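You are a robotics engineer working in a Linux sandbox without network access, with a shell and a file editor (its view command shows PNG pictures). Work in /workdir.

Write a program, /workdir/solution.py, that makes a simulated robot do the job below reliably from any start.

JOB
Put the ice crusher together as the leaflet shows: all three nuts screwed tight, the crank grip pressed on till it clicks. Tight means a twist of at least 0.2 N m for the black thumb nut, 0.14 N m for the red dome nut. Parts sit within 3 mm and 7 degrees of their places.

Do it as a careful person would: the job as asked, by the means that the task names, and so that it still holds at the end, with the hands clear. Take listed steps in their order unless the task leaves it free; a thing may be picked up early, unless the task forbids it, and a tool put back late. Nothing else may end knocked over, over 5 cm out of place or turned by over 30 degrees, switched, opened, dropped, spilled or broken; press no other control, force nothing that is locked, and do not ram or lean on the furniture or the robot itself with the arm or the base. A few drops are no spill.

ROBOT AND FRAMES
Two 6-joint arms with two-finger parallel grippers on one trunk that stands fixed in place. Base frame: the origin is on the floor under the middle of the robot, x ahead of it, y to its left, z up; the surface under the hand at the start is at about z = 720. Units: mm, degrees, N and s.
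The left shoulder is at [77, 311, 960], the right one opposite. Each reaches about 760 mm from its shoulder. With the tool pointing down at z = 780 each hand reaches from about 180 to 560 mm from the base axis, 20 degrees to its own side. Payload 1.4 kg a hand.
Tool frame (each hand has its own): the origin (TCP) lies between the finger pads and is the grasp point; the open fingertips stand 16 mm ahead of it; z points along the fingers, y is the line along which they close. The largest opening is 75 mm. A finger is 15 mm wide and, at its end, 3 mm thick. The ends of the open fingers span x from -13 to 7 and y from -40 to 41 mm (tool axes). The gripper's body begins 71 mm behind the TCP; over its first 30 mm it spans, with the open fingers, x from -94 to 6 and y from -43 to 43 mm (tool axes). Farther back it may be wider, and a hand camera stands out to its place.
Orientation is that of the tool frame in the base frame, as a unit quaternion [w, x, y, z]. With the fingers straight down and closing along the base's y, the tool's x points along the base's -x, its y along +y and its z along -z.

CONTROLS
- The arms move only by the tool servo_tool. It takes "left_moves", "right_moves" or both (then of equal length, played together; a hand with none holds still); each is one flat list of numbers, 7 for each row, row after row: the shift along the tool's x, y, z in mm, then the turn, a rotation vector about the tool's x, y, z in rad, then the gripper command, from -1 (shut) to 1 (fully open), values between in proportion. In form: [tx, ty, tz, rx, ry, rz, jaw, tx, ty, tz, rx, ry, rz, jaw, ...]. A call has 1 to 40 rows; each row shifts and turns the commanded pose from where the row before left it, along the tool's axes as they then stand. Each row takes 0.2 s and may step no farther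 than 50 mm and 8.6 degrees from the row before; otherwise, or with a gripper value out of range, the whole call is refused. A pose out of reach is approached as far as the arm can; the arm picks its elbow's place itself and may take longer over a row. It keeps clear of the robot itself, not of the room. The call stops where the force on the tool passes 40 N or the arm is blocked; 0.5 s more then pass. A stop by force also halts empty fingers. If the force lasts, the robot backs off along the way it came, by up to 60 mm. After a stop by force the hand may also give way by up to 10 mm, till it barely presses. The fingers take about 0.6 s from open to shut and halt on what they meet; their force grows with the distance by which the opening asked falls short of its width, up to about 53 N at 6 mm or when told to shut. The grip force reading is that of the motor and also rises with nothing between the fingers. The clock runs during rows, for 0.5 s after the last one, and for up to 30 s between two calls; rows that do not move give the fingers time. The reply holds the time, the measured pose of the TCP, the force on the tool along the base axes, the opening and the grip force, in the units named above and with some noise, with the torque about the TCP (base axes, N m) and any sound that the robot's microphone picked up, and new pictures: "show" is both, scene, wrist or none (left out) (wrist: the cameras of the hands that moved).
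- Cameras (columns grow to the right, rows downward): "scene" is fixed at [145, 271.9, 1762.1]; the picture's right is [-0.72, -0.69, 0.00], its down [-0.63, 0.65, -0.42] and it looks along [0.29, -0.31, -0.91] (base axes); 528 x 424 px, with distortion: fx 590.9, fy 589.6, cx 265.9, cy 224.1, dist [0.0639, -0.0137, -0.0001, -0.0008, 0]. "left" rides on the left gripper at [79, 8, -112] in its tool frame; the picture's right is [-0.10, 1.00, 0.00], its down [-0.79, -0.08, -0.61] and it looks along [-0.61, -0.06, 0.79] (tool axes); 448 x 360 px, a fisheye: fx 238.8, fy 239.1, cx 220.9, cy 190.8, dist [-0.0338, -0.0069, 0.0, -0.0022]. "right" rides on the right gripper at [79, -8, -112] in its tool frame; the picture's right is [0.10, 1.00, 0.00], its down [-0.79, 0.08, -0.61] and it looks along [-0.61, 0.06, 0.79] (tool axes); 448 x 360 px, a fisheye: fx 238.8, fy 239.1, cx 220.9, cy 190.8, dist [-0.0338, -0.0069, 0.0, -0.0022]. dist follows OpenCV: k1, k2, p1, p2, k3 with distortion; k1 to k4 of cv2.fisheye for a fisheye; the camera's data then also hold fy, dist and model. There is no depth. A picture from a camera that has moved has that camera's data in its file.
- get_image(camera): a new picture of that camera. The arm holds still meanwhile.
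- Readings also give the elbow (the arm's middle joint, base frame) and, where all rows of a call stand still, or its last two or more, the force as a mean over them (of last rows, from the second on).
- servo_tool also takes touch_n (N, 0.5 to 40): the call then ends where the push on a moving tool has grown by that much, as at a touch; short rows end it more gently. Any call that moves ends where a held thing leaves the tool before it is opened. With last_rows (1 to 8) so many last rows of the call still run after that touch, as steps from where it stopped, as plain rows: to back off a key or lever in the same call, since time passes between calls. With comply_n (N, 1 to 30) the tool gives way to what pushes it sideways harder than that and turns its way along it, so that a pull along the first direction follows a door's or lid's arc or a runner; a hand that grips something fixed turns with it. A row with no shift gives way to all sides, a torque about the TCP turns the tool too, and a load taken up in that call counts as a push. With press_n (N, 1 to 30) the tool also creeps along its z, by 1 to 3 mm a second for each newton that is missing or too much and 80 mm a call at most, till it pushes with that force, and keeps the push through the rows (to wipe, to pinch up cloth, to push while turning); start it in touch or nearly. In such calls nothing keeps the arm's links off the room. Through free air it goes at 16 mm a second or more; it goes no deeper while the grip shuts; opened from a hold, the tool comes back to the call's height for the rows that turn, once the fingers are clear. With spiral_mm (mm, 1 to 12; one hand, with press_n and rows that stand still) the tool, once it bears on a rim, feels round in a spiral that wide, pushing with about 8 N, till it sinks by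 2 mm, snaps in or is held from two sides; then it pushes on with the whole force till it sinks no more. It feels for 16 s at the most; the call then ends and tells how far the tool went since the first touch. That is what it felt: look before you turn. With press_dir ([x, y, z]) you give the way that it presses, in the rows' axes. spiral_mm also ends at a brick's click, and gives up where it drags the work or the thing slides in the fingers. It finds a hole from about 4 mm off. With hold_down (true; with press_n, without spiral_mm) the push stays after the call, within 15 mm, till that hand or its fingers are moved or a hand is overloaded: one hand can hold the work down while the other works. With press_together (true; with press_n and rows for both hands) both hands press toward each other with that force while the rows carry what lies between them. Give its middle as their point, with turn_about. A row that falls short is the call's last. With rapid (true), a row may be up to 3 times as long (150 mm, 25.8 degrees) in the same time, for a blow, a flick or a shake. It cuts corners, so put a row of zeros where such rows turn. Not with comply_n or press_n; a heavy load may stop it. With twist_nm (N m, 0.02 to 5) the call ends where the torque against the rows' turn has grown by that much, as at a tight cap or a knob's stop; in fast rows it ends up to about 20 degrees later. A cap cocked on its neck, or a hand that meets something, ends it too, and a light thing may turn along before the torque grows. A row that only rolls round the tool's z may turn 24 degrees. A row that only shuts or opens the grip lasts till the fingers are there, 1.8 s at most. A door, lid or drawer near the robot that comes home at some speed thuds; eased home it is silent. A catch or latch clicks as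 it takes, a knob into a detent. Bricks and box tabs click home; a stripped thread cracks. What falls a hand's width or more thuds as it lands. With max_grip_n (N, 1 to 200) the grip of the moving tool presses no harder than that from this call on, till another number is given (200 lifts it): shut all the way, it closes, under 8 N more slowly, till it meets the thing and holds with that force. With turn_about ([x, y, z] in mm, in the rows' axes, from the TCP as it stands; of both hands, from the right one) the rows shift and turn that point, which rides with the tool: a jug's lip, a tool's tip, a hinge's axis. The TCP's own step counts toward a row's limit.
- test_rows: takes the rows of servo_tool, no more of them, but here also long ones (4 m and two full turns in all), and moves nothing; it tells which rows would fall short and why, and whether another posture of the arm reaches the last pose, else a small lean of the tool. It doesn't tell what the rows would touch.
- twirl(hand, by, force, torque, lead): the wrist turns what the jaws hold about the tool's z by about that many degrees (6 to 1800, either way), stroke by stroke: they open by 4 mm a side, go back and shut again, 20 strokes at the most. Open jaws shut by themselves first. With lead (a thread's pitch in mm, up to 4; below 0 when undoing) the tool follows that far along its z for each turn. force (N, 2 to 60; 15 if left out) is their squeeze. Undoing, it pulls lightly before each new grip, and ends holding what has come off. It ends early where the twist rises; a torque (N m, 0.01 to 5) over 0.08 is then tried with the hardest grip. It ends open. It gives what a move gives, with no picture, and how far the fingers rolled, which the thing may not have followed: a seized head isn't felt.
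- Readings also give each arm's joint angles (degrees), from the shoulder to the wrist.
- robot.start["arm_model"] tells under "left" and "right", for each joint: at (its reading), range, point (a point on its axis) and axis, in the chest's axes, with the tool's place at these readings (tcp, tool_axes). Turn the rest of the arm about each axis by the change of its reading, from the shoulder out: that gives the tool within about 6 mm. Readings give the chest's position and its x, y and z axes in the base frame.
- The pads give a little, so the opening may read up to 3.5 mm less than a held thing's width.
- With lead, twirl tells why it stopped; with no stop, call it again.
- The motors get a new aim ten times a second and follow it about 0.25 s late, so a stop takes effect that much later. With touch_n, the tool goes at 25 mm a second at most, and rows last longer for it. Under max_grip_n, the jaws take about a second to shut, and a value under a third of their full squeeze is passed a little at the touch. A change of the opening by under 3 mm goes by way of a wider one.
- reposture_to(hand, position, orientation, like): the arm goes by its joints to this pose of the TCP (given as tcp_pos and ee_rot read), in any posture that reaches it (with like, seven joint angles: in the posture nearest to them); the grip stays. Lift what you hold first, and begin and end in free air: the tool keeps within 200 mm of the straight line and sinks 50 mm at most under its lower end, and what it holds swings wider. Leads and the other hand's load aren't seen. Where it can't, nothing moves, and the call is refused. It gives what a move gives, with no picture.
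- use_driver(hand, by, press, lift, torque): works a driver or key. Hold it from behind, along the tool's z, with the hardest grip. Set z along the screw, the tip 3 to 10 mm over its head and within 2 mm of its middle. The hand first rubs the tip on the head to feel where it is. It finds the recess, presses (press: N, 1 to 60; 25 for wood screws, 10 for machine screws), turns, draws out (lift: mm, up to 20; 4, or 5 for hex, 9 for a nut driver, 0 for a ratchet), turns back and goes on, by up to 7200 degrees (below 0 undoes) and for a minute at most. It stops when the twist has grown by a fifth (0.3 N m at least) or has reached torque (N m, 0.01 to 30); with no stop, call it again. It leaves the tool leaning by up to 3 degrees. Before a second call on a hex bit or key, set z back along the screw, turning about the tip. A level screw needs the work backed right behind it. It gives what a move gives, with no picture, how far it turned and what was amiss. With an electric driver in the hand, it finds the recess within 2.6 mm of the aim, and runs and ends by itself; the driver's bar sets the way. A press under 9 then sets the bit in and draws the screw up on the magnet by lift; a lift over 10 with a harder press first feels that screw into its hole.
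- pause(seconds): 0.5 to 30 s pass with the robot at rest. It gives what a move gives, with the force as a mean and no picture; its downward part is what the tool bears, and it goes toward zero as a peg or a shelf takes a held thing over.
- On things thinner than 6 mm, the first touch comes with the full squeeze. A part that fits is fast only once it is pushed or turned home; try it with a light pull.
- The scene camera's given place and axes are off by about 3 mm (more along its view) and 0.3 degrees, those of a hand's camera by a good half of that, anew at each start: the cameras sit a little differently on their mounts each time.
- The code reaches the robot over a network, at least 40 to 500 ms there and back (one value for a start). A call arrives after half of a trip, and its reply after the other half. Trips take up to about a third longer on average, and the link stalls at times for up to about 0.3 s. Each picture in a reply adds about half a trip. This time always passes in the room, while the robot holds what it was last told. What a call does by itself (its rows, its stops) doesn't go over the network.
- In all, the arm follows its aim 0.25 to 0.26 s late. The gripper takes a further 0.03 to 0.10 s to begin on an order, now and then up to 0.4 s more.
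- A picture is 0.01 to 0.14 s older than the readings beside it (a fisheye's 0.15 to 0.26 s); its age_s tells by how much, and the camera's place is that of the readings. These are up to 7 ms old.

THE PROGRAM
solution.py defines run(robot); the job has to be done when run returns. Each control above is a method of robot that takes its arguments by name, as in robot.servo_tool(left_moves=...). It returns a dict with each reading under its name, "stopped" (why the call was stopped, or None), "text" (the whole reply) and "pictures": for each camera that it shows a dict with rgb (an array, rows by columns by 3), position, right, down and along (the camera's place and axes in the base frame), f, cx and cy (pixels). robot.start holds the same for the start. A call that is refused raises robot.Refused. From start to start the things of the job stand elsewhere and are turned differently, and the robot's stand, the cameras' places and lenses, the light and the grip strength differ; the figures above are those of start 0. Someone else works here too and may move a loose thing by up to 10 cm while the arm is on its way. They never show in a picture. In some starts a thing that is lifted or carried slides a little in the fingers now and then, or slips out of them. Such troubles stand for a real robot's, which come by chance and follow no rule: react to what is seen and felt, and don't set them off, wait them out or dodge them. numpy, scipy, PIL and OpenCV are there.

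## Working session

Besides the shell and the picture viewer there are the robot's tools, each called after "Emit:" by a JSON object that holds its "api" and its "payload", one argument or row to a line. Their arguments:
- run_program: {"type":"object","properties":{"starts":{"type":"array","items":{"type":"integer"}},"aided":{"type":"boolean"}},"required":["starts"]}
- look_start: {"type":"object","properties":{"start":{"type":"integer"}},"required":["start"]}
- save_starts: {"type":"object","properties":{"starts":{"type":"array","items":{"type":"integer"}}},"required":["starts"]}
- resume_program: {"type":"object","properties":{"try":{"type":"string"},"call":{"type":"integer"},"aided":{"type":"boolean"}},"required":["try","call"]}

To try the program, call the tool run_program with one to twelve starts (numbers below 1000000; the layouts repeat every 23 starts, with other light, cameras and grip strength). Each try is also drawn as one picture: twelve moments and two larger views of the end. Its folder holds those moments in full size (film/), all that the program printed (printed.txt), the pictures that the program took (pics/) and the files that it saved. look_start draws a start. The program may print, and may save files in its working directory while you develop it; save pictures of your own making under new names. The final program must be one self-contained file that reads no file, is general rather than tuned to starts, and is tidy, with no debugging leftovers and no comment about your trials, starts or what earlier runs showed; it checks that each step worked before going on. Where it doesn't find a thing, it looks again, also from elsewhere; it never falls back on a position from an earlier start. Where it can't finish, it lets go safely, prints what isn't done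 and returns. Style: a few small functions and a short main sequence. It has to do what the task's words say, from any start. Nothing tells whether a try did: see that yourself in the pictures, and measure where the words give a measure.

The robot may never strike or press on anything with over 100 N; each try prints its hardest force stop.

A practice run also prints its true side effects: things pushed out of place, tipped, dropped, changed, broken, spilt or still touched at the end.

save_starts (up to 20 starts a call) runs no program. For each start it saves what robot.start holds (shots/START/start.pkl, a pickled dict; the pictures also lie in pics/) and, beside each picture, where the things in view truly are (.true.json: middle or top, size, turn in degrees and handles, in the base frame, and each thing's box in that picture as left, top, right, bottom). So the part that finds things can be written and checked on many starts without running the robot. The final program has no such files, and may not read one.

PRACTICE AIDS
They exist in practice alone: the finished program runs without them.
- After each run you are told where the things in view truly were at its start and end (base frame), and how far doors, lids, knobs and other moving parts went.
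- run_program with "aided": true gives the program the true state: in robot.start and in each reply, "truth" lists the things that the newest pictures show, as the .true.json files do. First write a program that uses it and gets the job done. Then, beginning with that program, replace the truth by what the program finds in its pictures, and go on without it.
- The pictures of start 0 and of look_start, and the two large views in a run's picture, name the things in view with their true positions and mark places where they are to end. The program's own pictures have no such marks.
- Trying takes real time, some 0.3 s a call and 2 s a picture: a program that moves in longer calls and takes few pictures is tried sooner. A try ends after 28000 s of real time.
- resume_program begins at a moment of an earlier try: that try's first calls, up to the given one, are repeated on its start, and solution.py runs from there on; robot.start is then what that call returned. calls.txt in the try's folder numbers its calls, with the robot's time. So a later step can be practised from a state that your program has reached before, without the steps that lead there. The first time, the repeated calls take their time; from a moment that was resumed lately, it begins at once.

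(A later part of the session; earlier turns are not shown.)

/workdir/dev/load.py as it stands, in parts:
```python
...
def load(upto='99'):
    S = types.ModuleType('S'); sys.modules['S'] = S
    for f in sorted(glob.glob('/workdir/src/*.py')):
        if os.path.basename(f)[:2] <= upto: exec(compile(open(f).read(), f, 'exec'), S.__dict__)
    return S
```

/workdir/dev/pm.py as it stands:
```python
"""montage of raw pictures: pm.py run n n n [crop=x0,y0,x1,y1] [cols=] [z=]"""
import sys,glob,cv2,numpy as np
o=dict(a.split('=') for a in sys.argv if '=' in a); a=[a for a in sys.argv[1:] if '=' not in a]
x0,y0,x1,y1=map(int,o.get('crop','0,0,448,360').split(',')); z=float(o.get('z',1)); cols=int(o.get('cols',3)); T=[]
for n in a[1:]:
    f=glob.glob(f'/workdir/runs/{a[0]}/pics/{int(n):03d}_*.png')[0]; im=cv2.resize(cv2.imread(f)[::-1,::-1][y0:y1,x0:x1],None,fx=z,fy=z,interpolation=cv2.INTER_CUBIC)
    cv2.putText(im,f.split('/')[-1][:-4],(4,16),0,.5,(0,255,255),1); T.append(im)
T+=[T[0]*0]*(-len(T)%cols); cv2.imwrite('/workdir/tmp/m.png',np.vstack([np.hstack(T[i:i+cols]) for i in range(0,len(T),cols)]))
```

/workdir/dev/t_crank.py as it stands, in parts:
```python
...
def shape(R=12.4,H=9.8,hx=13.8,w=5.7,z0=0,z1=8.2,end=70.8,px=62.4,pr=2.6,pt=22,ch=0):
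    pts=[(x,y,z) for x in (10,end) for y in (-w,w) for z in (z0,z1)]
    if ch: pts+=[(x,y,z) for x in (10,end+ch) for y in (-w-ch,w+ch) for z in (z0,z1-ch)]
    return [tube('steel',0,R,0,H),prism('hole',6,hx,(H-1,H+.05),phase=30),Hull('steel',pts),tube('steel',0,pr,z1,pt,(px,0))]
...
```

Emit:
{"api": "run_program", "payload": {
  "starts": [51,54,58,59,60,61,62,63,64,65,66,67]
}}

```text
start 51: the program ran to its end; ended at 4921 s after 2060 calls; force stops 0; side effects: none; picture: runs/040_start51/film.png
truly, at the start (base frame, mm): crusher stand middle [482.0, 14.0, 803.0], turned -90.0 degrees; steel catch cup middle [597.0, 96.0, 758.0], turned 79.0 degrees; red mill housing middle [467.0, 259.0, 792.0], turned 0.0 degrees; brass bush middle [333.0, -64.0, 735.0], turned 111.0 degrees; toothed ring middle [247.0, 221.0, 744.0], turned 2.0 degrees; toothed rotor middle [401.0, 181.0, 778.0], turned -98.0 degrees; white hopper middle [467.0, -231.0, 754.0], turned 0.0 degrees; blue hopper lid middle [347.0, -151.0, 741.0], turned 180.0 degrees; crank arm middle [301.0, -24.0, 740.0], turned -176.0 degrees; black thumb nut middle [609.0, 175.0, 728.0], turned 76.0 degrees; black thumb nut middle [235.0, -118.0, 727.0], turned -122.0 degrees; red dome nut middle [252.0, -209.0, 730.0], turned 78.0 degrees; black crank grip middle [309.0, 87.0, 746.0], turned -108.0 degrees; crusher parts board middle [422.0, 14.0, 724.0], turned -90.0 degrees; folded teal t-shirt middle [402.0, -485.0, 749.0], turned 1.0 degrees; folded teal t-shirt middle [397.0, -467.0, 729.0], turned -1.0 degrees
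truly, at the end (base frame, mm): crusher stand middle [482.0, 13.0, 803.0], turned -90.0 degrees; steel catch cup middle [483.0, 13.0, 779.0], turned 79.0 degrees; red mill housing middle [481.0, 13.0, 882.0], turned -90.0 degrees; toothed ring middle [481.0, 13.0, 842.0], turned -103.0 degrees; toothed rotor middle [481.0, 13.0, 886.0], turned -129.0 degrees; white hopper middle [482.0, 13.0, 878.0], turned 90.0 degrees; blue hopper lid middle [347.0, -151.0, 741.0], turned 180.0 degrees; crank arm middle [300.0, -24.0, 740.0], turned -176.0 degrees; black thumb nut middle [482.0, 91.0, 872.0], turned 35.0 degrees; black thumb nut middle [482.0, -65.0, 872.0], turned -30.0 degrees; red dome nut middle [252.0, -209.0, 730.0], turned 78.0 degrees; black crank grip middle [309.0, 87.0, 746.0], turned -108.0 degrees; folded teal t-shirt middle [402.0, -485.0, 749.0], turned 1.0 degrees; folded teal t-shirt middle [397.0, -467.0, 729.0], turned -1.0 degrees; teal t-shirt middle [490.0, 478.0, 734.0]
Setback: the nut does not sit right.
Setback: the nut does not get tight.
Setback: the nut does not get tight.
Setback: the nut does not get tight.
Setback: the nut does not get tight.
Setback: the nut does not get tight.
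Setback: the nut does not get tight.
Setback: the nut does not get tight.
Setback: the nut does not get tight.
Stopped: the nut could not be fitted. Not done: nut, lid, crank, dome, grip.

start 54: the program ran to its end; ended at 2046 s after 977 calls; force stops 0; side effects: none; picture: runs/040_start54/film.png
truly, at the start (base frame, mm): crusher stand middle [428.0, -124.0, 803.0], turned 49.0 degrees; steel catch cup middle [427.0, 130.0, 763.0], turned -144.0 degrees; red mill housing middle [590.0, -24.0, 792.0], turned 132.0 degrees; brass bush middle [393.0, 200.0, 726.0], turned 131.0 degrees; toothed ring middle [466.0, 247.0, 745.0], turned 82.0 degrees; toothed rotor middle [274.0, 15.0, 778.0], turned -156.0 degrees; white hopper middle [238.0, -281.0, 754.0], turned -45.0 degrees; blue hopper lid middle [210.0, -140.0, 741.0], turned 135.0 degrees; crank arm middle [349.0, -28.0, 740.0], turned 118.0 degrees; black thumb nut middle [360.0, -383.0, 728.0], turned -109.0 degrees; black thumb nut middle [173.0, -20.0, 728.0], turned 146.0 degrees; red dome nut middle [426.0, -258.0, 735.0], turned -160.0 degrees; black crank grip middle [568.0, -158.0, 737.0], turned 100.0 degrees; crusher parts board middle [379.0, -76.0, 724.0], turned -135.0 degrees; leaflet middle [607.0, -341.0, 853.0], turned -136.0 degrees; folded teal t-shirt middle [12.0, -415.0, 749.0], turned -44.0 degrees
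truly, at the end (base frame, mm): crusher stand middle [428.0, -124.0, 803.0], turned 49.0 degrees; steel catch cup middle [428.0, -123.0, 779.0], turned -155.0 degrees; red mill housing middle [427.0, -124.0, 882.0], turned 49.0 degrees; toothed rotor middle [427.0, -124.0, 886.0], turned 169.0 degrees; white hopper middle [427.0, -125.0, 878.0], turned 49.0 degrees; blue hopper lid middle [427.0, -124.0, 909.0], turned -131.0 degrees; crank arm middle [447.0, -101.0, 935.0], turned 49.0 degrees; black thumb nut middle [377.0, -183.0, 872.0], turned -106.0 degrees; black thumb nut middle [479.0, -65.0, 872.0], turned -161.0 degrees; red dome nut middle [427.0, -124.0, 946.0], turned -113.0 degrees; black crank grip middle [469.0, -76.0, 950.0], turned 121.0 degrees; teal t-shirt middle [254.0, -655.0, 733.0]; folded teal t-shirt middle [12.0, -415.0, 749.0], turned -44.0 degrees; folded teal t-shirt middle [21.0, -399.0, 729.0], turned -46.0 degrees; leaflet middle [607.0, -341.0, 853.0], turned -136.0 degrees
Setback: the lid is not where it should be.
Setback: the crank does not go on.
The ice crusher is put together.

start 58: the program ran to its end; ended at 1904 s after 962 calls; force stops 0; side effects: none; picture: runs/040_start58/film.png
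truly, at the start (base frame, mm): crusher stand middle [482.0, -36.0, 803.0], turned -90.0 degrees; steel catch cup middle [427.0, 132.0, 763.0], turned -92.0 degrees; red mill housing middle [467.0, 209.0, 792.0], turned 0.0 degrees; brass bush middle [246.0, -191.0, 726.0], turned -43.0 degrees; toothed ring middle [303.0, 174.0, 748.0], turned 20.0 degrees; toothed rotor middle [606.0, 20.0, 769.0], turned -176.0 degrees; white hopper middle [467.0, -281.0, 754.0], turned 0.0 degrees; blue hopper lid middle [363.0, -110.0, 741.0], turned 10.0 degrees; crank arm middle [339.0, 16.0, 740.0], turned 165.0 degrees; black thumb nut middle [320.0, -201.0, 736.0], turned -135.0 degrees; black thumb nut middle [617.0, -105.0, 728.0], turned -19.0 degrees; red dome nut middle [243.0, -37.0, 730.0], turned -144.0 degrees; black crank grip middle [276.0, -127.0, 746.0], turned 153.0 degrees; teal t-shirt middle [490.0, 428.0, 734.0]; crusher parts board middle [422.0, -36.0, 724.0], turned -90.0 degrees; folded teal t-shirt middle [402.0, -535.0, 749.0], turned 1.0 degrees
truly, at the end (base frame, mm): crusher stand middle [483.0, -37.0, 803.0], turned -90.0 degrees; steel catch cup middle [483.0, -36.0, 779.0], turned -122.0 degrees; red mill housing middle [482.0, -37.0, 882.0], turned -90.0 degrees; white hopper middle [483.0, -37.0, 878.0], turned 90.0 degrees; blue hopper lid middle [482.0, -37.0, 909.0], turned 9.0 degrees; crank arm middle [483.0, -6.0, 935.0], turned 89.0 degrees; black thumb nut middle [482.0, -115.0, 872.0], turned -147.0 degrees; black thumb nut middle [483.0, 41.0, 872.0], turned -62.0 degrees; red dome nut middle [482.0, -37.0, 946.0], turned -83.0 degrees; black crank grip middle [483.0, 27.0, 950.0], turned 160.0 degrees; folded teal t-shirt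 middle [402.0, -535.0, 749.0], turned 1.0 degrees; folded teal t-shirt middle [397.0, -517.0, 729.0], turned -1.0 degrees; teal t-shirt middle [490.0, 428.0, 734.0]
Setback: the hopper is not where it should be.
The ice crusher is put together.

start 59: the program ran to its end; ended at 2470 s after 1169 calls; force stops 0; side effects: none; picture: runs/040_start59/film.png
truly, at the start (base frame, mm): crusher stand middle [532.0, -36.0, 803.0], turned -90.0 degrees; steel catch cup middle [498.0, 136.0, 763.0], turned -12.0 degrees; red mill housing middle [517.0, 209.0, 792.0], turned 0.0 degrees; brass bush middle [329.0, 301.0, 726.0], turned -74.0 degrees; toothed ring middle [328.0, 90.0, 748.0], turned 104.0 degrees; toothed rotor middle [674.0, -95.0, 769.0], turned 38.0 degrees; white hopper middle [517.0, -281.0, 754.0], turned 0.0 degrees; blue hopper lid middle [397.0, -201.0, 741.0], turned 180.0 degrees; crank arm middle [400.0, -15.0, 740.0], turned 77.0 degrees; black thumb nut middle [295.0, -140.0, 728.0], turned 163.0 degrees; black thumb nut middle [588.0, 112.0, 736.0], turned 178.0 degrees; red dome nut middle [389.0, -95.0, 739.0], turned 77.0 degrees; black crank grip middle [341.0, -17.0, 746.0], turned -31.0 degrees; crusher parts board middle [472.0, -36.0, 724.0], turned -90.0 degrees; folded teal t-shirt middle [452.0, -535.0, 749.0], turned 1.0 degrees; folded teal t-shirt middle [447.0, -518.0, 729.0], turned -1.0 degrees
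truly, at the end (base frame, mm): crusher stand middle [533.0, -35.0, 803.0], turned -90.0 degrees; steel catch cup middle [534.0, -35.0, 779.0], turned -42.0 degrees; red mill housing middle [532.0, -35.0, 882.0], turned -90.0 degrees; white hopper middle [533.0, -34.0, 878.0], turned 90.0 degrees; blue hopper lid middle [532.0, -35.0, 909.0], turned -162.0 degrees; crank arm middle [533.0, -5.0, 935.0], turned 89.0 degrees; black thumb nut middle [533.0, -113.0, 872.0], turned 103.0 degrees; black thumb nut middle [533.0, 43.0, 872.0], turned 130.0 degrees; red dome nut middle [532.0, -35.0, 946.0], turned 75.0 degrees; black crank grip middle [533.0, 29.0, 950.0], turned -44.0 degrees; folded teal t-shirt middle [452.0, -535.0, 749.0], turned 1.0 degrees; folded teal t-shirt middle [447.0, -518.0, 729.0], turned -1.0 degrees; teal t-shirt middle [540.0, 428.0, 734.0]
Setback: the fingers missed the bush.
Setback: the nut is not where it should be.
The ice crusher is put together.

start 60: the program ran to its end; ended at 2434 s after 1110 calls; force stops 0; side effects: none; picture: runs/040_start60/film.png
truly, at the start (base frame, mm): crusher stand middle [482.0, 14.0, 803.0], turned -90.0 degrees; steel catch cup middle [452.0, 179.0, 763.0], turned 85.0 degrees; red mill housing middle [467.0, 259.0, 792.0], turned 0.0 degrees; brass bush middle [443.0, -144.0, 735.0], turned -153.0 degrees; toothed ring middle [333.0, 212.0, 748.0], turned 161.0 degrees; toothed rotor middle [591.0, 100.0, 769.0], turned 40.0 degrees; white hopper middle [467.0, -231.0, 754.0], turned 0.0 degrees; blue hopper lid middle [347.0, -151.0, 741.0], turned 180.0 degrees; crank arm middle [311.0, 116.0, 740.0], turned 50.0 degrees; black thumb nut middle [589.0, -13.0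, 732.0], turned -85.0 degrees; black thumb nut middle [378.0, -22.0, 736.0], turned -2.0 degrees; red dome nut middle [298.0, -212.0, 739.0], turned -148.0 degrees; black crank grip middle [545.0, -103.0, 746.0], turned 123.0 degrees; crusher parts board middle [422.0, 14.0, 724.0], turned -90.0 degrees; folded teal t-shirt middle [402.0, -485.0, 749.0], turned 1.0 degrees; folded teal t-shirt middle [397.0, -467.0, 729.0], turned -1.0 degrees
truly, at the end (base frame, mm): crusher stand middle [481.0, 13.0, 803.0], turned -90.0 degrees; steel catch cup middle [482.0, 13.0, 779.0], turned 85.0 degrees; red mill housing middle [481.0, 12.0, 882.0], turned -90.0 degrees; toothed rotor middle [480.0, 12.0, 886.0], turned 36.0 degrees; white hopper middle [481.0, 13.0, 878.0], turned 90.0 degrees; blue hopper lid middle [480.0, 12.0, 909.0], turned -150.0 degrees; crank arm middle [480.0, 43.0, 935.0], turned 91.0 degrees; black thumb nut middle [482.0, 91.0, 872.0], turned 44.0 degrees; black thumb nut middle [481.0, -65.0, 872.0], turned -56.0 degrees; red dome nut middle [481.0, 12.0, 946.0], turned -118.0 degrees; black crank grip middle [479.0, 76.0, 950.0], turned 82.0 degrees; folded teal t-shirt middle [402.0, -485.0, 749.0], turned 1.0 degrees; folded teal t-shirt middle [397.0, -467.0, 729.0], turned -1.0 degrees; teal t-shirt middle [490.0, 478.0, 734.0]
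Setback: the bush is not where it should be.
Setback: the bush is not where it should be.
Setback: the bush is not where it should be.
Setback: the bush is not where it should be.
Setback: the bush is not where it should be.
The ice crusher is put together.

start 61: the program ran to its end; ended at 2219 s after 1142 calls; force stops 0; side effects: none; picture: runs/040_start61/film.png
truly, at the start (base frame, mm): crusher stand middle [637.0, 32.0, 803.0], turned 140.0 degrees; steel catch cup middle [497.0, 174.0, 763.0], turned 180.0 degrees; red mill housing middle [567.0, 259.0, 792.0], turned 0.0 degrees; brass bush middle [347.0, 227.0, 726.0], turned -29.0 degrees; toothed ring middle [414.0, 254.0, 748.0], turned 180.0 degrees; toothed rotor middle [400.0, 386.0, 769.0], turned -74.0 degrees; white hopper middle [567.0, -231.0, 754.0], turned 0.0 degrees; blue hopper lid middle [447.0, -151.0, 741.0], turned 180.0 degrees; crank arm middle [447.0, 44.0, 740.0], turned 172.0 degrees; black thumb nut middle [705.0, -251.0, 728.0], turned 84.0 degrees; black thumb nut middle [381.0, -56.0, 736.0], turned 95.0 degrees; red dome nut middle [605.0, -141.0, 739.0], turned 134.0 degrees; black crank grip middle [330.0, 116.0, 737.0], turned -124.0 degrees; crusher parts board middle [522.0, 14.0, 724.0], turned -90.0 degrees; teal t-shirt middle [590.0, 478.0, 734.0]; folded teal t-shirt middle [502.0, -485.0, 749.0], turned 1.0 degrees
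truly, at the end (base frame, mm): crusher stand middle [488.0, 13.0, 803.0], turned 88.0 degrees; steel catch cup middle [488.0, 14.0, 779.0], turned 178.0 degrees; red mill housing middle [487.0, 13.0, 882.0], turned -92.0 degrees; toothed rotor middle [487.0, 13.0, 886.0], turned -146.0 degrees; white hopper middle [487.0, 13.0, 878.0], turned 88.0 degrees; blue hopper lid middle [486.0, 13.0, 909.0], turned -167.0 degrees; crank arm middle [488.0, 44.0, 935.0], turned 88.0 degrees; black thumb nut middle [490.0, 91.0, 872.0], turned 41.0 degrees; black thumb nut middle [485.0, -65.0, 872.0], turned 34.0 degrees; red dome nut middle [487.0, 13.0, 946.0], turned 163.0 degrees; black crank grip middle [489.0, 77.0, 950.0], turned -139.0 degrees; folded teal t-shirt middle [502.0, -485.0, 749.0], turned 1.0 degrees; folded teal t-shirt middle [497.0, -468.0, 729.0], turned -1.0 degrees; teal t-shirt middle [590.0, 478.0, 734.0]
Setback: the rotor is not where it should be.
The ice crusher is put together.

start 62: the program ran to its end; ended at 2650 s after 1205 calls; force stops 0; side effects: none; picture: runs/040_start62/film.png
truly, at the start (base frame, mm): crusher stand middle [482.0, 14.0, 803.0], turned -90.0 degrees; steel catch cup middle [381.0, 160.0, 763.0], turned 87.0 degrees; red mill housing middle [467.0, 259.0, 792.0], turned 0.0 degrees; brass bush middle [286.0, -51.0, 735.0], turned 26.0 degrees; toothed ring middle [287.0, 39.0, 748.0], turned -133.0 degrees; toothed rotor middle [612.0, 84.0, 769.0], turned 147.0 degrees; white hopper middle [467.0, -231.0, 754.0], turned 0.0 degrees; blue hopper lid middle [347.0, -151.0, 741.0], turned 180.0 degrees; crank arm middle [591.0, -41.0, 734.0], turned -77.0 degrees; black thumb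 nut middle [488.0, 190.0, 736.0], turned -2.0 degrees; black thumb nut middle [538.0, -104.0, 736.0], turned -95.0 degrees; red dome nut middle [401.0, -13.0, 739.0], turned 100.0 degrees; black crank grip middle [280.0, -191.0, 746.0], turned 45.0 degrees; crusher parts board middle [422.0, 14.0, 724.0], turned -90.0 degrees; teal t-shirt middle [490.0, 478.0, 734.0]; folded teal t-shirt middle [402.0, -485.0, 749.0], turned 1.0 degrees
truly, at the end (base frame, mm): crusher stand middle [484.0, 16.0, 803.0], turned -90.0 degrees; steel catch cup middle [485.0, 16.0, 779.0], turned 102.0 degrees; red mill housing middle [483.0, 16.0, 882.0], turned -90.0 degrees; toothed rotor middle [483.0, 17.0, 886.0], turned 149.0 degrees; white hopper middle [484.0, 17.0, 878.0], turned 90.0 degrees; blue hopper lid middle [483.0, 17.0, 909.0], turned -150.0 degrees; crank arm middle [482.0, -14.0, 935.0], turned -92.0 degrees; black thumb nut middle [485.0, 94.0, 872.0], turned -46.0 degrees; black thumb nut middle [484.0, -62.0, 872.0], turned 147.0 degrees; red dome nut middle [483.0, 16.0, 946.0], turned 130.0 degrees; black crank grip middle [481.0, -47.0, 950.0], turned 63.0 degrees; folded teal t-shirt middle [402.0, -485.0, 749.0], turned 1.0 degrees; folded teal t-shirt middle [397.0, -467.0, 729.0], turned -1.0 degrees; teal t-shirt middle [490.0, 478.0, 734.0]
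Setback: the crank does not go on.
The ice crusher is put together.

start 63: the program ran to its end; ended at 2032 s after 836 calls; force stops 0; side effects: none; picture: runs/040_start63/film.png
truly, at the start (base frame, mm): crusher stand middle [430.0, -403.0, 803.0], turned 45.0 degrees; steel catch cup middle [488.0, -192.0, 763.0], turned -122.0 degrees; red mill housing middle [657.0, -272.0, 792.0], turned -90.0 degrees; brass bush middle [466.0, -105.0, 735.0], turned 87.0 degrees; toothed ring middle [601.0, -135.0, 748.0], turned -142.0 degrees; toothed rotor middle [546.0, -465.0, 769.0], turned 17.0 degrees; white hopper middle [273.0, -529.0, 754.0], turned -45.0 degrees; blue hopper lid middle [245.0, -387.0, 741.0], turned 135.0 degrees; crank arm middle [410.0, -288.0, 740.0], turned 45.0 degrees; black thumb nut middle [389.0, -622.0, 728.0], turned 173.0 degrees; black thumb nut middle [339.0, -158.0, 728.0], turned -122.0 degrees; red dome nut middle [188.0, -351.0, 739.0], turned -106.0 degrees; black crank grip middle [240.0, -253.0, 737.0], turned -159.0 degrees; crusher parts board middle [415.0, -324.0, 724.0], turned -135.0 degrees
truly, at the end (base frame, mm): crusher stand middle [430.0, -403.0, 803.0], turned 45.0 degrees; steel catch cup middle [429.0, -402.0, 779.0], turned -167.0 degrees; red mill housing middle [430.0, -402.0, 882.0], turned -135.0 degrees; brass bush middle [430.0, -402.0, 831.0], turned 39.0 degrees; toothed ring middle [430.0, -401.0, 842.0], turned -177.0 degrees; toothed rotor middle [430.0, -401.0, 886.0], turned -16.0 degrees; white hopper middle [430.0, -402.0, 878.0], turned 45.0 degrees; blue hopper lid middle [430.0, -401.0, 909.0], turned -151.0 degrees; crank arm middle [452.0, -380.0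, 935.0], turned 45.0 degrees; black thumb nut middle [374.0, -458.0, 872.0], turned 159.0 degrees; black thumb nut middle [485.0, -348.0, 872.0], turned -105.0 degrees; red dome nut middle [430.0, -402.0, 946.0], turned -120.0 degrees; black crank grip middle [475.0, -356.0, 950.0], turned 115.0 degrees; crusher parts board middle [414.0, -324.0, 724.0], turned -135.0 degrees; folded teal t-shirt middle [48.0, -662.0, 749.0], turned -44.0 degrees; folded teal t-shirt middle [56.0, -646.0, 729.0], turned -46.0 degrees
The ice crusher is put together.

start 64: the program ran to its end; ended at 1573 s after 798 calls; force stops 0; side effects: none; picture: runs/040_start64/film.png
truly, at the start (base frame, mm): crusher stand middle [482.0, 14.0, 803.0], turned -90.0 degrees; steel catch cup middle [615.0, 58.0, 754.0], turned -111.0 degrees; red mill housing middle [467.0, 259.0, 792.0], turned 0.0 degrees; brass bush middle [360.0, 224.0, 735.0], turned 175.0 degrees; toothed ring middle [253.0, 278.0, 745.0], turned 98.0 degrees; toothed rotor middle [248.0, 135.0, 769.0], turned 22.0 degrees; white hopper middle [561.0, -159.0, 754.0], turned 0.0 degrees; blue hopper lid middle [347.0, -151.0, 741.0], turned 180.0 degrees; crank arm middle [455.0, 191.0, 740.0], turned 175.0 degrees; black thumb nut middle [582.0, 199.0, 730.0], turned 95.0 degrees; black thumb nut middle [237.0, -107.0, 728.0], turned -55.0 degrees; red dome nut middle [235.0, 26.0, 730.0], turned -73.0 degrees; black crank grip middle [361.0, 263.0, 746.0], turned -14.0 degrees; crusher parts board middle [422.0, 14.0, 724.0], turned -90.0 degrees; teal t-shirt middle [490.0, 478.0, 734.0]
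truly, at the end (base frame, mm): crusher stand middle [482.0, 14.0, 803.0], turned -90.0 degrees; steel catch cup middle [483.0, 13.0, 779.0], turned -95.0 degrees; red mill housing middle [481.0, 13.0, 882.0], turned -90.0 degrees; toothed ring middle [481.0, 14.0, 842.0], turned -7.0 degrees; toothed rotor middle [481.0, 14.0, 886.0], turned -38.0 degrees; white hopper middle [482.0, 14.0, 878.0], turned 89.0 degrees; blue hopper lid middle [347.0, -151.0, 741.0], turned 180.0 degrees; crank arm middle [455.0, 191.0, 740.0], turned 175.0 degrees; black thumb nut middle [470.0, 70.0, 752.0], turned 163.0 degrees; black thumb nut middle [237.0, -107.0, 728.0], turned -55.0 degrees; red dome nut middle [235.0, 26.0, 730.0], turned -73.0 degrees; black crank grip middle [361.0, 263.0, 746.0], turned -14.0 degrees; folded teal t-shirt middle [402.0, -485.0, 749.0], turned 1.0 degrees; folded teal t-shirt middle [397.0, -467.0, 729.0], turned -1.0 degrees; teal t-shirt middle [490.0, 478.0, 734.0]
Setback: the nut does not sit right.
Setback: the nut is nowhere to be seen.
Setback: the fingers missed the nut.
Setback: the nut is nowhere to be seen.
Setback: the nut is nowhere to be seen.
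Setback: the nut is nowhere to be seen.
Setback: the nut is nowhere to be seen.
Setback: the nut is nowhere to be seen.
Setback: the nut is nowhere to be seen.
Stopped: the nut could not be fitted. Not done: nut, nut, lid, crank, dome, grip.

start 65: the program ran to its end; ended at 2619 s after 1564 calls; force stops 2, the hardest at 40 N; side effects: none; picture: runs/040_start65/film.png
truly, at the start (base frame, mm): crusher stand middle [644.0, 1.0, 801.0], turned -174.0 degrees; steel catch cup middle [663.0, 171.0, 763.0], turned 56.0 degrees; red mill housing middle [567.0, 259.0, 792.0], turned 0.0 degrees; brass bush middle [353.0, 105.0, 726.0], turned 144.0 degrees; toothed ring middle [429.0, 259.0, 748.0], turned -81.0 degrees; toothed rotor middle [456.0, 122.0, 778.0], turned 56.0 degrees; white hopper middle [567.0, -231.0, 754.0], turned 0.0 degrees; blue hopper lid middle [447.0, -151.0, 741.0], turned 180.0 degrees; crank arm middle [465.0, 24.0, 740.0], turned 155.0 degrees; black thumb nut middle [506.0, -39.0, 736.0], turned -75.0 degrees; black thumb nut middle [574.0, -109.0, 736.0], turned -44.0 degrees; red dome nut middle [457.0, -62.0, 739.0], turned -24.0 degrees; black crank grip middle [353.0, 201.0, 737.0], turned 115.0 degrees; teal t-shirt middle [590.0, 478.0, 734.0]; folded teal t-shirt middle [502.0, -485.0, 749.0], turned 1.0 degrees; folded teal t-shirt middle [497.0, -468.0, 729.0], turned -1.0 degrees
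truly, at the end (base frame, mm): crusher stand middle [497.0, 55.0, 803.0], turned -105.0 degrees; steel catch cup middle [498.0, 55.0, 779.0], turned 70.0 degrees; red mill housing middle [497.0, 56.0, 882.0], turned -105.0 degrees; brass bush middle [139.0, 140.0, 52.0], turned -11.0 degrees; toothed ring middle [402.0, 258.0, 748.0], turned -85.0 degrees; toothed rotor middle [353.0, -41.0, 778.0], turned 32.0 degrees; white hopper middle [441.0, -239.0, 754.0], turned -3.0 degrees; blue hopper lid middle [392.0, -152.0, 741.0], turned 177.0 degrees; crank arm middle [358.0, 68.0, 740.0], turned 103.0 degrees; black thumb nut middle [388.0, 140.0, 736.0], turned -65.0 degrees; black thumb nut middle [520.0, -118.0, 736.0], turned -48.0 degrees; red dome nut middle [406.0, -64.0, 739.0], turned -27.0 degrees; black crank grip middle [329.0, 202.0, 737.0], turned 109.0 degrees; folded teal t-shirt middle [498.0, -492.0, 749.0], turned 2.0 degrees; folded teal t-shirt middle [491.0, -476.0, 729.0], turned 0.0 degrees; teal t-shirt middle [590.0, 478.0, 734.0]
Setback: the rotor has slipped out.
Setback: the fingers missed the cup.
Setback: the dome is not where it should be.
Setback: the cup did not come up.
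Setback: the crank is not where it should be.
Setback: the cup has slipped out.
Setback: the housing is not where it should be.
Setback: the bush is not where it should be.
Setback: the fingers missed the bush.
Setback: the fingers missed the bush.
Setback: the fingers missed the bush.
Setback: the bush is nowhere to be seen.
Setback: the bush is nowhere to be seen.
Setback: the bush is nowhere to be seen.
Setback: the bush is nowhere to be seen.
Setback: the bush is nowhere to be seen.
Stopped: the bush could not be fitted. Not done: bush, ring, rotor, hopper, nut, nut, lid, crank, dome, grip.

start 66: the program ran to its end; ended at 2481 s after 1183 calls; force stops 1, the hardest at 46 N; side effects: none; picture: runs/040_start66/film.png
truly, at the start (base frame, mm): crusher stand middle [457.0, -296.0, 803.0], turned -135.0 degrees; steel catch cup middle [510.0, -122.0, 763.0], turned 135.0 degrees; red mill housing middle [620.0, -112.0, 792.0], turned -45.0 degrees; brass bush middle [492.0, 30.0, 735.0], turned -154.0 degrees; toothed ring middle [524.0, 78.0, 744.0], turned -112.0 degrees; toothed rotor middle [662.0, -303.0, 769.0], turned 117.0 degrees; white hopper middle [377.0, -479.0, 754.0], turned -58.0 degrees; blue hopper lid middle [232.0, -266.0, 741.0], turned 47.0 degrees; crank arm middle [396.0, -120.0, 740.0], turned 10.0 degrees; black thumb nut middle [644.0, -231.0, 736.0], turned 32.0 degrees; black thumb nut middle [527.0, -391.0, 728.0], turned 98.0 degrees; red dome nut middle [272.0, -150.0, 730.0], turned -86.0 degrees; black crank grip middle [531.0, -35.0, 746.0], turned -44.0 degrees; crusher parts board middle [415.0, -253.0, 724.0], turned -135.0 degrees; leaflet middle [654.0, -538.0, 853.0], turned -135.0 degrees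; folded teal t-shirt middle [48.0, -591.0, 749.0], turned -44.0 degrees
truly, at the end (base frame, mm): crusher stand middle [458.0, -296.0, 803.0], turned -135.0 degrees; steel catch cup middle [457.0, -295.0, 779.0], turned 90.0 degrees; red mill housing middle [457.0, -296.0, 882.0], turned -135.0 degrees; toothed rotor middle [457.0, -296.0, 886.0], turned 105.0 degrees; white hopper middle [457.0, -296.0, 878.0], turned 45.0 degrees; blue hopper lid middle [458.0, -296.0, 909.0], turned 140.0 degrees; crank arm middle [479.0, -274.0, 935.0], turned 45.0 degrees; black thumb nut middle [513.0, -241.0, 872.0], turned 30.0 degrees; black thumb nut middle [403.0, -351.0, 872.0], turned 55.0 degrees; red dome nut middle [457.0, -296.0, 946.0], turned 157.0 degrees; black crank grip middle [503.0, -251.0, 950.0], turned -76.0 degrees; folded teal t-shirt middle [48.0, -591.0, 749.0], turned -44.0 degrees; folded teal t-shirt middle [56.0, -576.0, 729.0], turned -46.0 degrees; crusher parts board middle [415.0, -253.0, 724.0], turned -135.0 degrees; teal t-shirt middle [289.0, -832.0, 733.0]
Setback: the hopper has missed the studs.
Setback: the hopper has missed the studs.
Setback: the fingers missed the lid.
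The ice crusher is put together.

start 67: the program ran to its end; ended at 2211 s after 1034 calls; force stops 0; side effects: none; picture: runs/040_start67/film.png
truly, at the start (base frame, mm): crusher stand middle [482.0, 14.0, 803.0], turned -90.0 degrees; steel catch cup middle [397.0, 174.0, 763.0], turned 180.0 degrees; red mill housing middle [467.0, 259.0, 792.0], turned 0.0 degrees; brass bush middle [336.0, -5.0, 735.0], turned -153.0 degrees; toothed ring middle [247.0, 321.0, 744.0], turned -4.0 degrees; toothed rotor middle [302.0, 123.0, 778.0], turned 161.0 degrees; white hopper middle [467.0, -231.0, 754.0], turned 0.0 degrees; blue hopper lid middle [302.0, -118.0, 741.0], turned -82.0 degrees; crank arm middle [396.0, 83.0, 740.0], turned 78.0 degrees; black thumb nut middle [285.0, -2.0, 736.0], turned -51.0 degrees; black thumb nut middle [601.0, -165.0, 728.0], turned 57.0 degrees; red dome nut middle [289.0, 44.0, 739.0], turned -2.0 degrees; black crank grip middle [591.0, 1.0, 737.0], turned 173.0 degrees; crusher parts board middle [422.0, 14.0, 724.0], turned -90.0 degrees; folded teal t-shirt middle [402.0, -485.0, 749.0], turned 1.0 degrees; folded teal t-shirt middle [397.0, -467.0, 729.0], turned -1.0 degrees
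truly, at the end (base frame, mm): crusher stand middle [483.0, 14.0, 803.0], turned -90.0 degrees; steel catch cup middle [482.0, 13.0, 779.0], turned 180.0 degrees; red mill housing middle [482.0, 14.0, 882.0], turned -90.0 degrees; white hopper middle [483.0, 14.0, 878.0], turned 89.0 degrees; blue hopper lid middle [481.0, 14.0, 909.0], turned -55.0 degrees; crank arm middle [483.0, 46.0, 935.0], turned 87.0 degrees; black thumb nut middle [483.0, 92.0, 872.0], turned -48.0 degrees; black thumb nut middle [482.0, -64.0, 872.0], turned 43.0 degrees; red dome nut middle [482.0, 14.0, 946.0], turned -17.0 degrees; black crank grip middle [485.0, 79.0, 950.0], turned 143.0 degrees; folded teal t-shirt middle [402.0, -485.0, 749.0], turned 1.0 degrees; folded teal t-shirt middle [397.0, -467.0, 729.0], turned -1.0 degrees; teal t-shirt middle [490.0, 478.0, 734.0]
Setback: the fingers missed the ring.
Setback: the rotor is not where it should be.
The ice crusher is put together.
```

```bash
cd /workdir; ls runs/040_start51/pics/*.png | sed 's/.*\///; s/_left.png/l/; s/_right.png/r/' | sort -n | head -150 | tr '\n' ' '; tail -3 runs/040_start51/calls.txt; for r in runs/037_* ; do tail -1 $r/calls.txt; done | tr '\n' ';'
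```

```text
000_scene.png 000l 000r 006l 010l 016r 020r 024r 027r 031r 037l 041l 044l 051r 058l 062l 066l 068l 073l 076l 082l 090l 094l 096l 100l 104l 108l 118l 122l 124l 128l 132l 136l 145l 152r 155r 161r 165r 170r 183r 187r 190r 195r 201r 204r 207r 223r 226r 228r 232r 236r 241r 256r 262l 264l 268l 271l 275l 290l 294l 316l 339l 359l 384l 404l 425l 442l 448r 453r 457r 460r 466r 473r 477r 480r 485r 488r 491r 494r 519r 540r 560r 583r 604r 624r 646r 665r 685r 698r 702r 725r 746r 766r 785r 812r 834r 853r 873r 892r 912r 915r 937r 959r 978r 998r 1017r 1037r 1058r 1077r 1097r 1110r 1113r 1135r 1156r 1175r 1196r 1219r 1241r 1262r 1281r 1301r 1314r 1317r 1339r 1358r 1383r 1402r 1422r 1442r 1464r 1483r 1503r 1525r 1528r 1549r 1568r 1588r 1608r 1627r 1647r 1667r 1688r 1707r 1727r 1731r 1755r 1774r 1793r 1813r 1832r 2058 4913.3 s reposture_to
2059 4920.5 s servo_tool
2060 4921.4 s reposture_to
919 1942.9 s reposture_to;898 1923.6 s reposture_to;915 1876.3 s reposture_to;891 1728.2 s reposture_to;1116 2646.8 s reposture_to;780 1366.9 s reposture_to;926 1992.8 s reposture_to;823 1668.8 s reposture_to;810 1668.6 s reposture_to;860 1774.3 s reposture_to;1002 2071.6 s reposture_to;1149 2249.0 s reposture_to;
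```

```bash
cd /workdir; python3 dev/pm.py 040_start51 51 448 453 457 460 466 473 477 480 485 488 491 494 519 604 698 cols=6 z=1.5 crop=130,90,320,280
```

```text
(no output)
```

View /workdir/tmp/m.png

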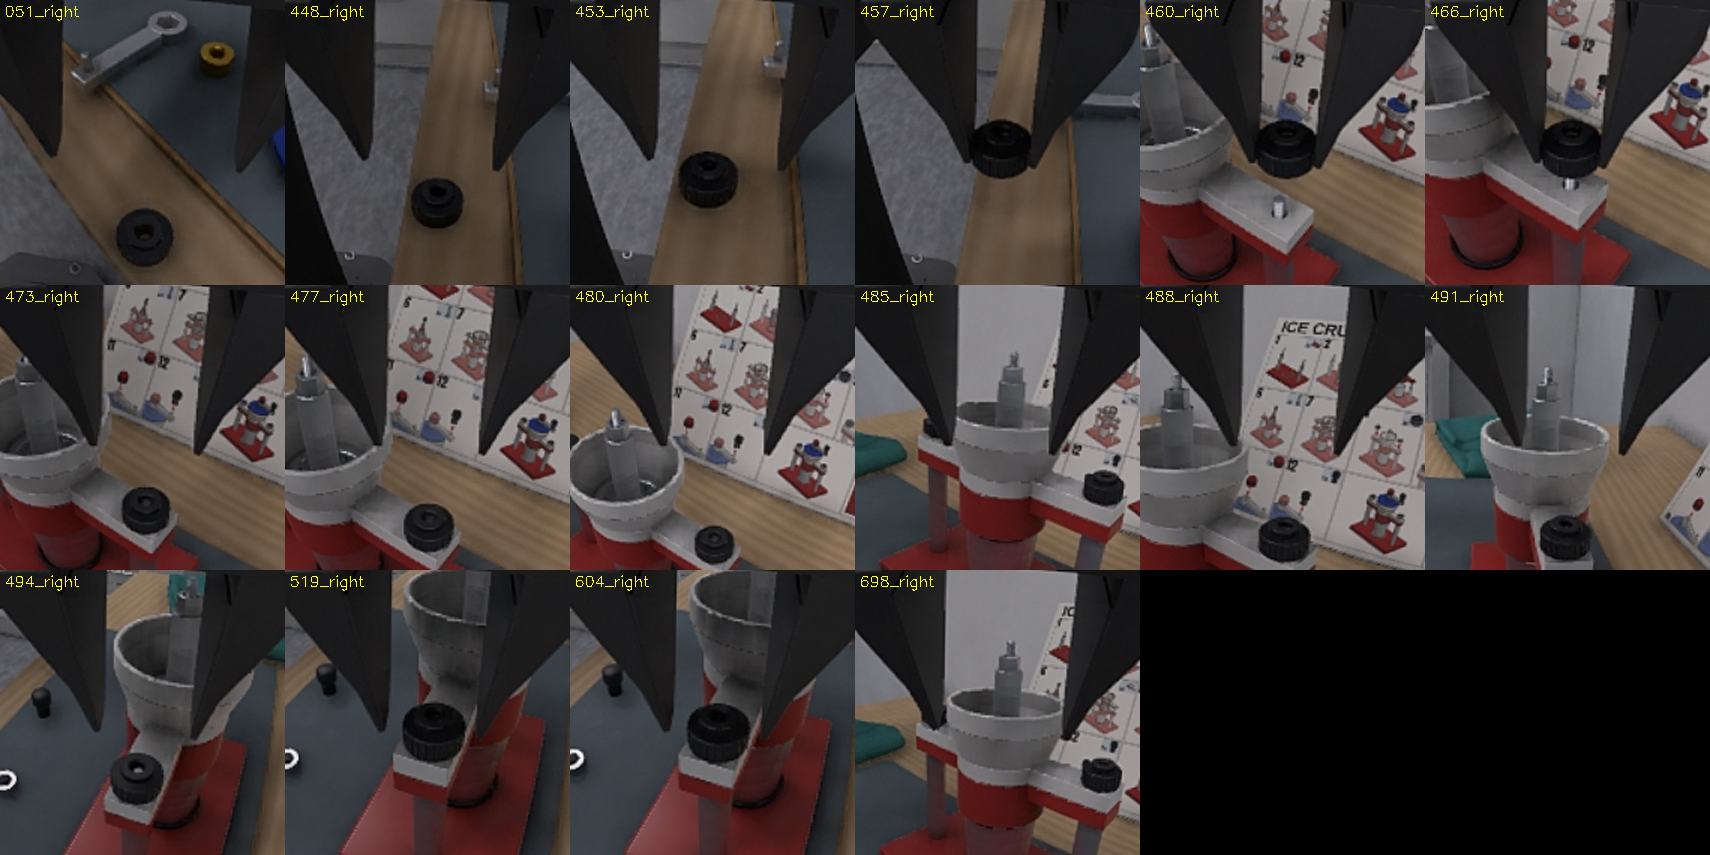

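```bash
cd /workdir; cat > dev/ls.sh <<'EOF'
ls /workdir/runs/$1/pics/*.png | sed 's/.*\///; s/_left.png/l/; s/_right.png/r/' | sort -n | tr '\n' ' '; echo
EOF
sh dev/ls.sh 040_start64; sh dev/ls.sh 040_start65
```

```text
000_scene.png 000l 000r 006l 010l 016r 020r 024r 028r 031r 038l 041l 045l 052r 059l 063l 067l 072l 080l 084l 087l 099l 103l 105l 109l 113l 117l 130l 136r 141r 145r 149r 152r 164r 168r 170r 175r 179r 187r 196r 199r 203r 205r 209r 212r 216r 231r 234r 236r 242r 245r 250r 270r 275l 277l 284l 287l 293l 308l 311l 314l 322r 327l 330l 336r 341l 344l 350r 353r 356r 359r 364l 367l 373r 378l 381l 387r 390r 393r 398l 401l 404l 412r 417l 420l 423l 425l 438r 441r 446l 449l 455r 458r 461r 464r 467r 472l 475l 479l 482l 485l 490r 493r 496r 499r 505l 508l 515r 518r 521r 524r 527r 531r 534r 537r 542l 545l 550r 553r 556r 560r 563r 566r 569r 572r 577l 584r 587r 590r 594r 597r 600r 603r 606r 611l 614l 619r 622r 626r 629r 632r 635r 638r 641r 646l 653r 656r 660r 663r 666r 669r 672r 675r 680l 683l 688r 691r 694r 698r 701r 704r 707r 712l 715l 722r 725r 728r 731r 735r 738r 741r 744r 749l 752l 757r 760r 763r 766r 769r 772r 776r 779r 784l 791r 794r 797r 800r 803r 806r 809r 812r 818l 821l 826r 829r 832r 835r 838r 841r 844r 847r 850r 
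000_scene.png 000l 000r 003l 007l 013r 017r 021r 024r 028r 031r 037l 041l 048r 052r 059l 063l 069l 082l 085l 089l 092l 096l 099l 103l 107l 111l 116l 119l 128l 134r 136r 140r 144r 150r 156l 160l 167l 170l 177l 184r 186r 207r 210r 214r 231r 238l 240l 252l 257l 259l 273l 277l 279l 296l 300l 303l 316l 321l 325l 338l 343l 346l 366l 369l 371l 383l 386l 391l 406l 409l 411l 430l 433l 435l 447l 451l 456l 470r 473r 476r 482l 487r 494r 497r 500r 506l 511r 514r 519l 525r 530r 548r 553r 555r 580r 583r 589r 614r 617r 622r 648r 651r 655r 679r 682r 684r 708r 712r 715r 739r 742r 747r 774r 777r 779r 794r 797r 799r 815r 818r 821r 838r 841r 843r 862r 867l 869l 873l 883r 886r 892l 895l 900r 903r 906r 909r 912r 917l 920l 923l 931r 934r 939l 942l 947r 952l 955l 959l 965l 978l 981l 986l 998l 1001l 1003l 1014l 1018l 1020l 1031l 1036r 1040r 1055r 1060l 1063l 1071l 1076r 1081l 1084l 1087l 1092l 1096l 1099l 1103l 1118l 1121l 1128l 1131l 1134l 1137l 1140l 1145l 1151l 1154l 1160l 1176l 1179l 1186l 1189l 1192l 1195l 1198l 1200l 1212l 1215l 1218l 1221l 1224l 1226l 1239l 1242l 1245l 1248l 1253r 1258r 1272l 1275l 1278l 1281l 1286r 1289r 1292r 1296r 1301l 1304l 1309r 1314l 1317l 1322r 1325r 1330l 1333l 1336l 1339l 1344l 1347l 1351l 1354l 1359r 1362r 1365r 1368r 1373l 1376l 1381r 1386l 1389l 1394r 1397r 1400r 1405l 1409l 1412l 1417l 1420l 1423l 1426l 1431r 1434r 1437r 1440r 1445l 1448l 1453r 1458l 1461l 1466r 1469r 1472r 1476r 1481l 1484l 1489l 1492l 1495l 1498l 1503r 1506r 1509r 1512r 1517l 1520l 1525r 1528r 1533l 1538r 1542r 1545r 1548r 1551r 1556l 1561l 1564l 1567l 1570l 1575r 1578r 1581r 1584r 1589l 1592l 1597r 1600r 1605l 1610r 1614r 1617r 1620r 1623r 1628l 
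```

```bash
cd /workdir; python3 dev/pm.py 040_start64 59 275 277 284 287 293 308 311 314 322 327 330 cols=6 z=1.5 crop=130,90,320,280; cp tmp/m.png tmp/m1.png; python3 dev/pm.py 040_start65 007 85 156 186 207 252 cols=6 z=0.636; python3 -c "
import cv2,numpy as np
a,b=cv2.imread('tmp/m1.png'),cv2.imread('tmp/m.png'); w=min(a.shape[1],b.shape[1]); cv2.imwrite('tmp/m.png',np.vstack([a[:,:w],b[:,:w]]))"
```

```text
(no output)
```

View /workdir/tmp/m.png

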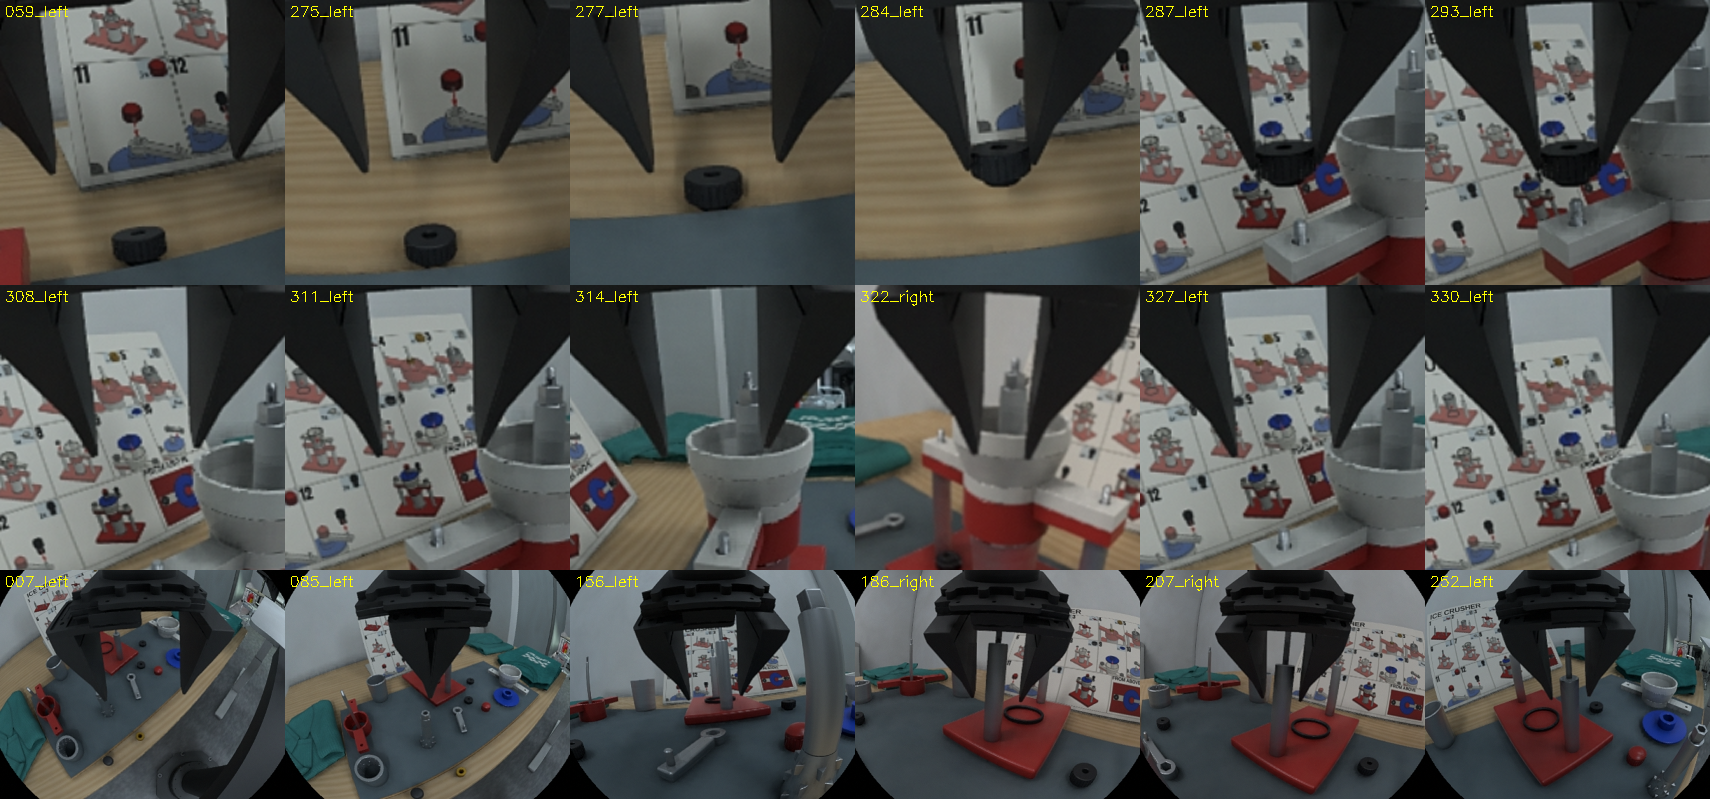

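```bash
cd /workdir; grep -l " drag" runs/*/dev.txt; for r in 035_start42 035_start34 035_start38; do grep -E "drag|hauled" runs/$r/dev.txt | cut -c1-170; python3 - <<EOF
import pickle
L=pickle.load(open('/workdir/runs/$r/log.pkl','rb')); last=None
for e in L:
    for t in e['rep'].get('truth') or []:
        if t['name']=='crusher parts board' and (t['centre'],t['yaw'])!=last: last=(t['centre'],t['yaw']); print(e['n'],last,end=' ')
print()
EOF
done
```

```text
runs/028_start27/dev.txt
runs/029_start11/dev.txt
runs/029_start15/dev.txt
runs/031_start15/dev.txt
runs/031_start4/dev.txt
runs/033_start11/dev.txt
runs/033_start19/dev.txt
runs/035_start27/dev.txt
runs/035_start34/dev.txt
runs/035_start38/dev.txt
 drag c67 t138 [578.6 12.2] -91 to [487.6 11.3] -111
  hauled c85 left [-1.4 7.8 0.4] of 56 [(4, 0), (2, 0), (2, 0), (2, 0), (10, 0), (12, 0), (12, 0), (10, 0), (2, 0)]
 drag c88 t172 [549.7 0.4] -109 to [487.6 11.3] -111
  hauled c101 left [-7.1 0.8 -1.2] of 56 [(2, 0), (4, 0), (10, 0), (10, 0), (12, 0), (12, 0), (13, 1), (3, 1)]
 drag c104 t198 [524.0 -3.4] -124 to [487.6 11.3] -111
  hauled c121 left [-4.6 -8.8 0.1] of 55 [(1, 0), (3, 0), (4, 0), (3, 0), (13, 0), (15, 0), (12, 0), (13, 0), (1, 0)]
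1 ([522.0, 14.0, 724.0], -90.0) 
 drag c65 t132 [634.5 33.0] -41 to [489.8 13.0] -90
  hauled c81 left [-2.2 -2.8 -0.2] of 57 [(5, 0), (11, 0), (13, 0), (17, 0), (13, 0), (18, 0), (18, 0), (15, 0), (4, 0)]
 drag c84 t163 [593.2 54.8] 151 to [489.8 13.0] -90
  hauled c104 left [-6.8 19.5 -0.3] of 57 [(11, 0), (15, 0), (15, 0), (15, 0), (17, 0), (18, 0), (17, 0), (14, 0), (1, 0)]
 drag c107 t204 [568.5 31.9] -50 to [489.8 13.0] -90
  hauled c123 left [-5.1 15.9 0.6] of 56 [(3, 0), (1, 0), (2, 0), (13, 0), (12, 0), (12, 0), (11, 0), (1, 0)]
 drag c126 t233 [544.0 12.7] -69 to [489.8 13.0] -90
  hauled c139 left [-0.2 11.3 -0.3] of 55 [(3, 0), (3, 0), (4, 0), (11, 0), (14, 0), (12, 0), (8, 0), (1, 0)]
 drag c142 t261 [517.2 1.6] -89 to [489.8 13.0] -90
  hauled c155 left [8.0 14.0 -0.0] of 33 [(3, 0), (5, 0), (9, 0), (9, 0), (12, 0), (13, 0), (11, 0), (3, 0)]
 drag c158 t289 [497.6 -4.5] -101 to [489.8 13.0] -90
  hauled c172 left [-3.7 3.8 -0.5] of 30 [(3, 0), (3, 0), (4, 0), (9, 0), (12, 0), (14, 0), (17, 0), (2, 0)]
1 ([522.0, 14.0, 724.0], -90.0) grep: runs/035_start42/dev.txt: No such file or directory
Traceback (most recent call last):
  File "<stdin>", line 2, in <module>
FileNotFoundError: [Errno 2] No such file or directory: '/workdir/runs/035_start42/log.pkl'
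```

```bash
cd /workdir; python3 dev/pm.py 040_start65 184 207 231 252 273 296 316 338 366 383 406 430 cols=4 z=0.9
```

```text
(no output)
```

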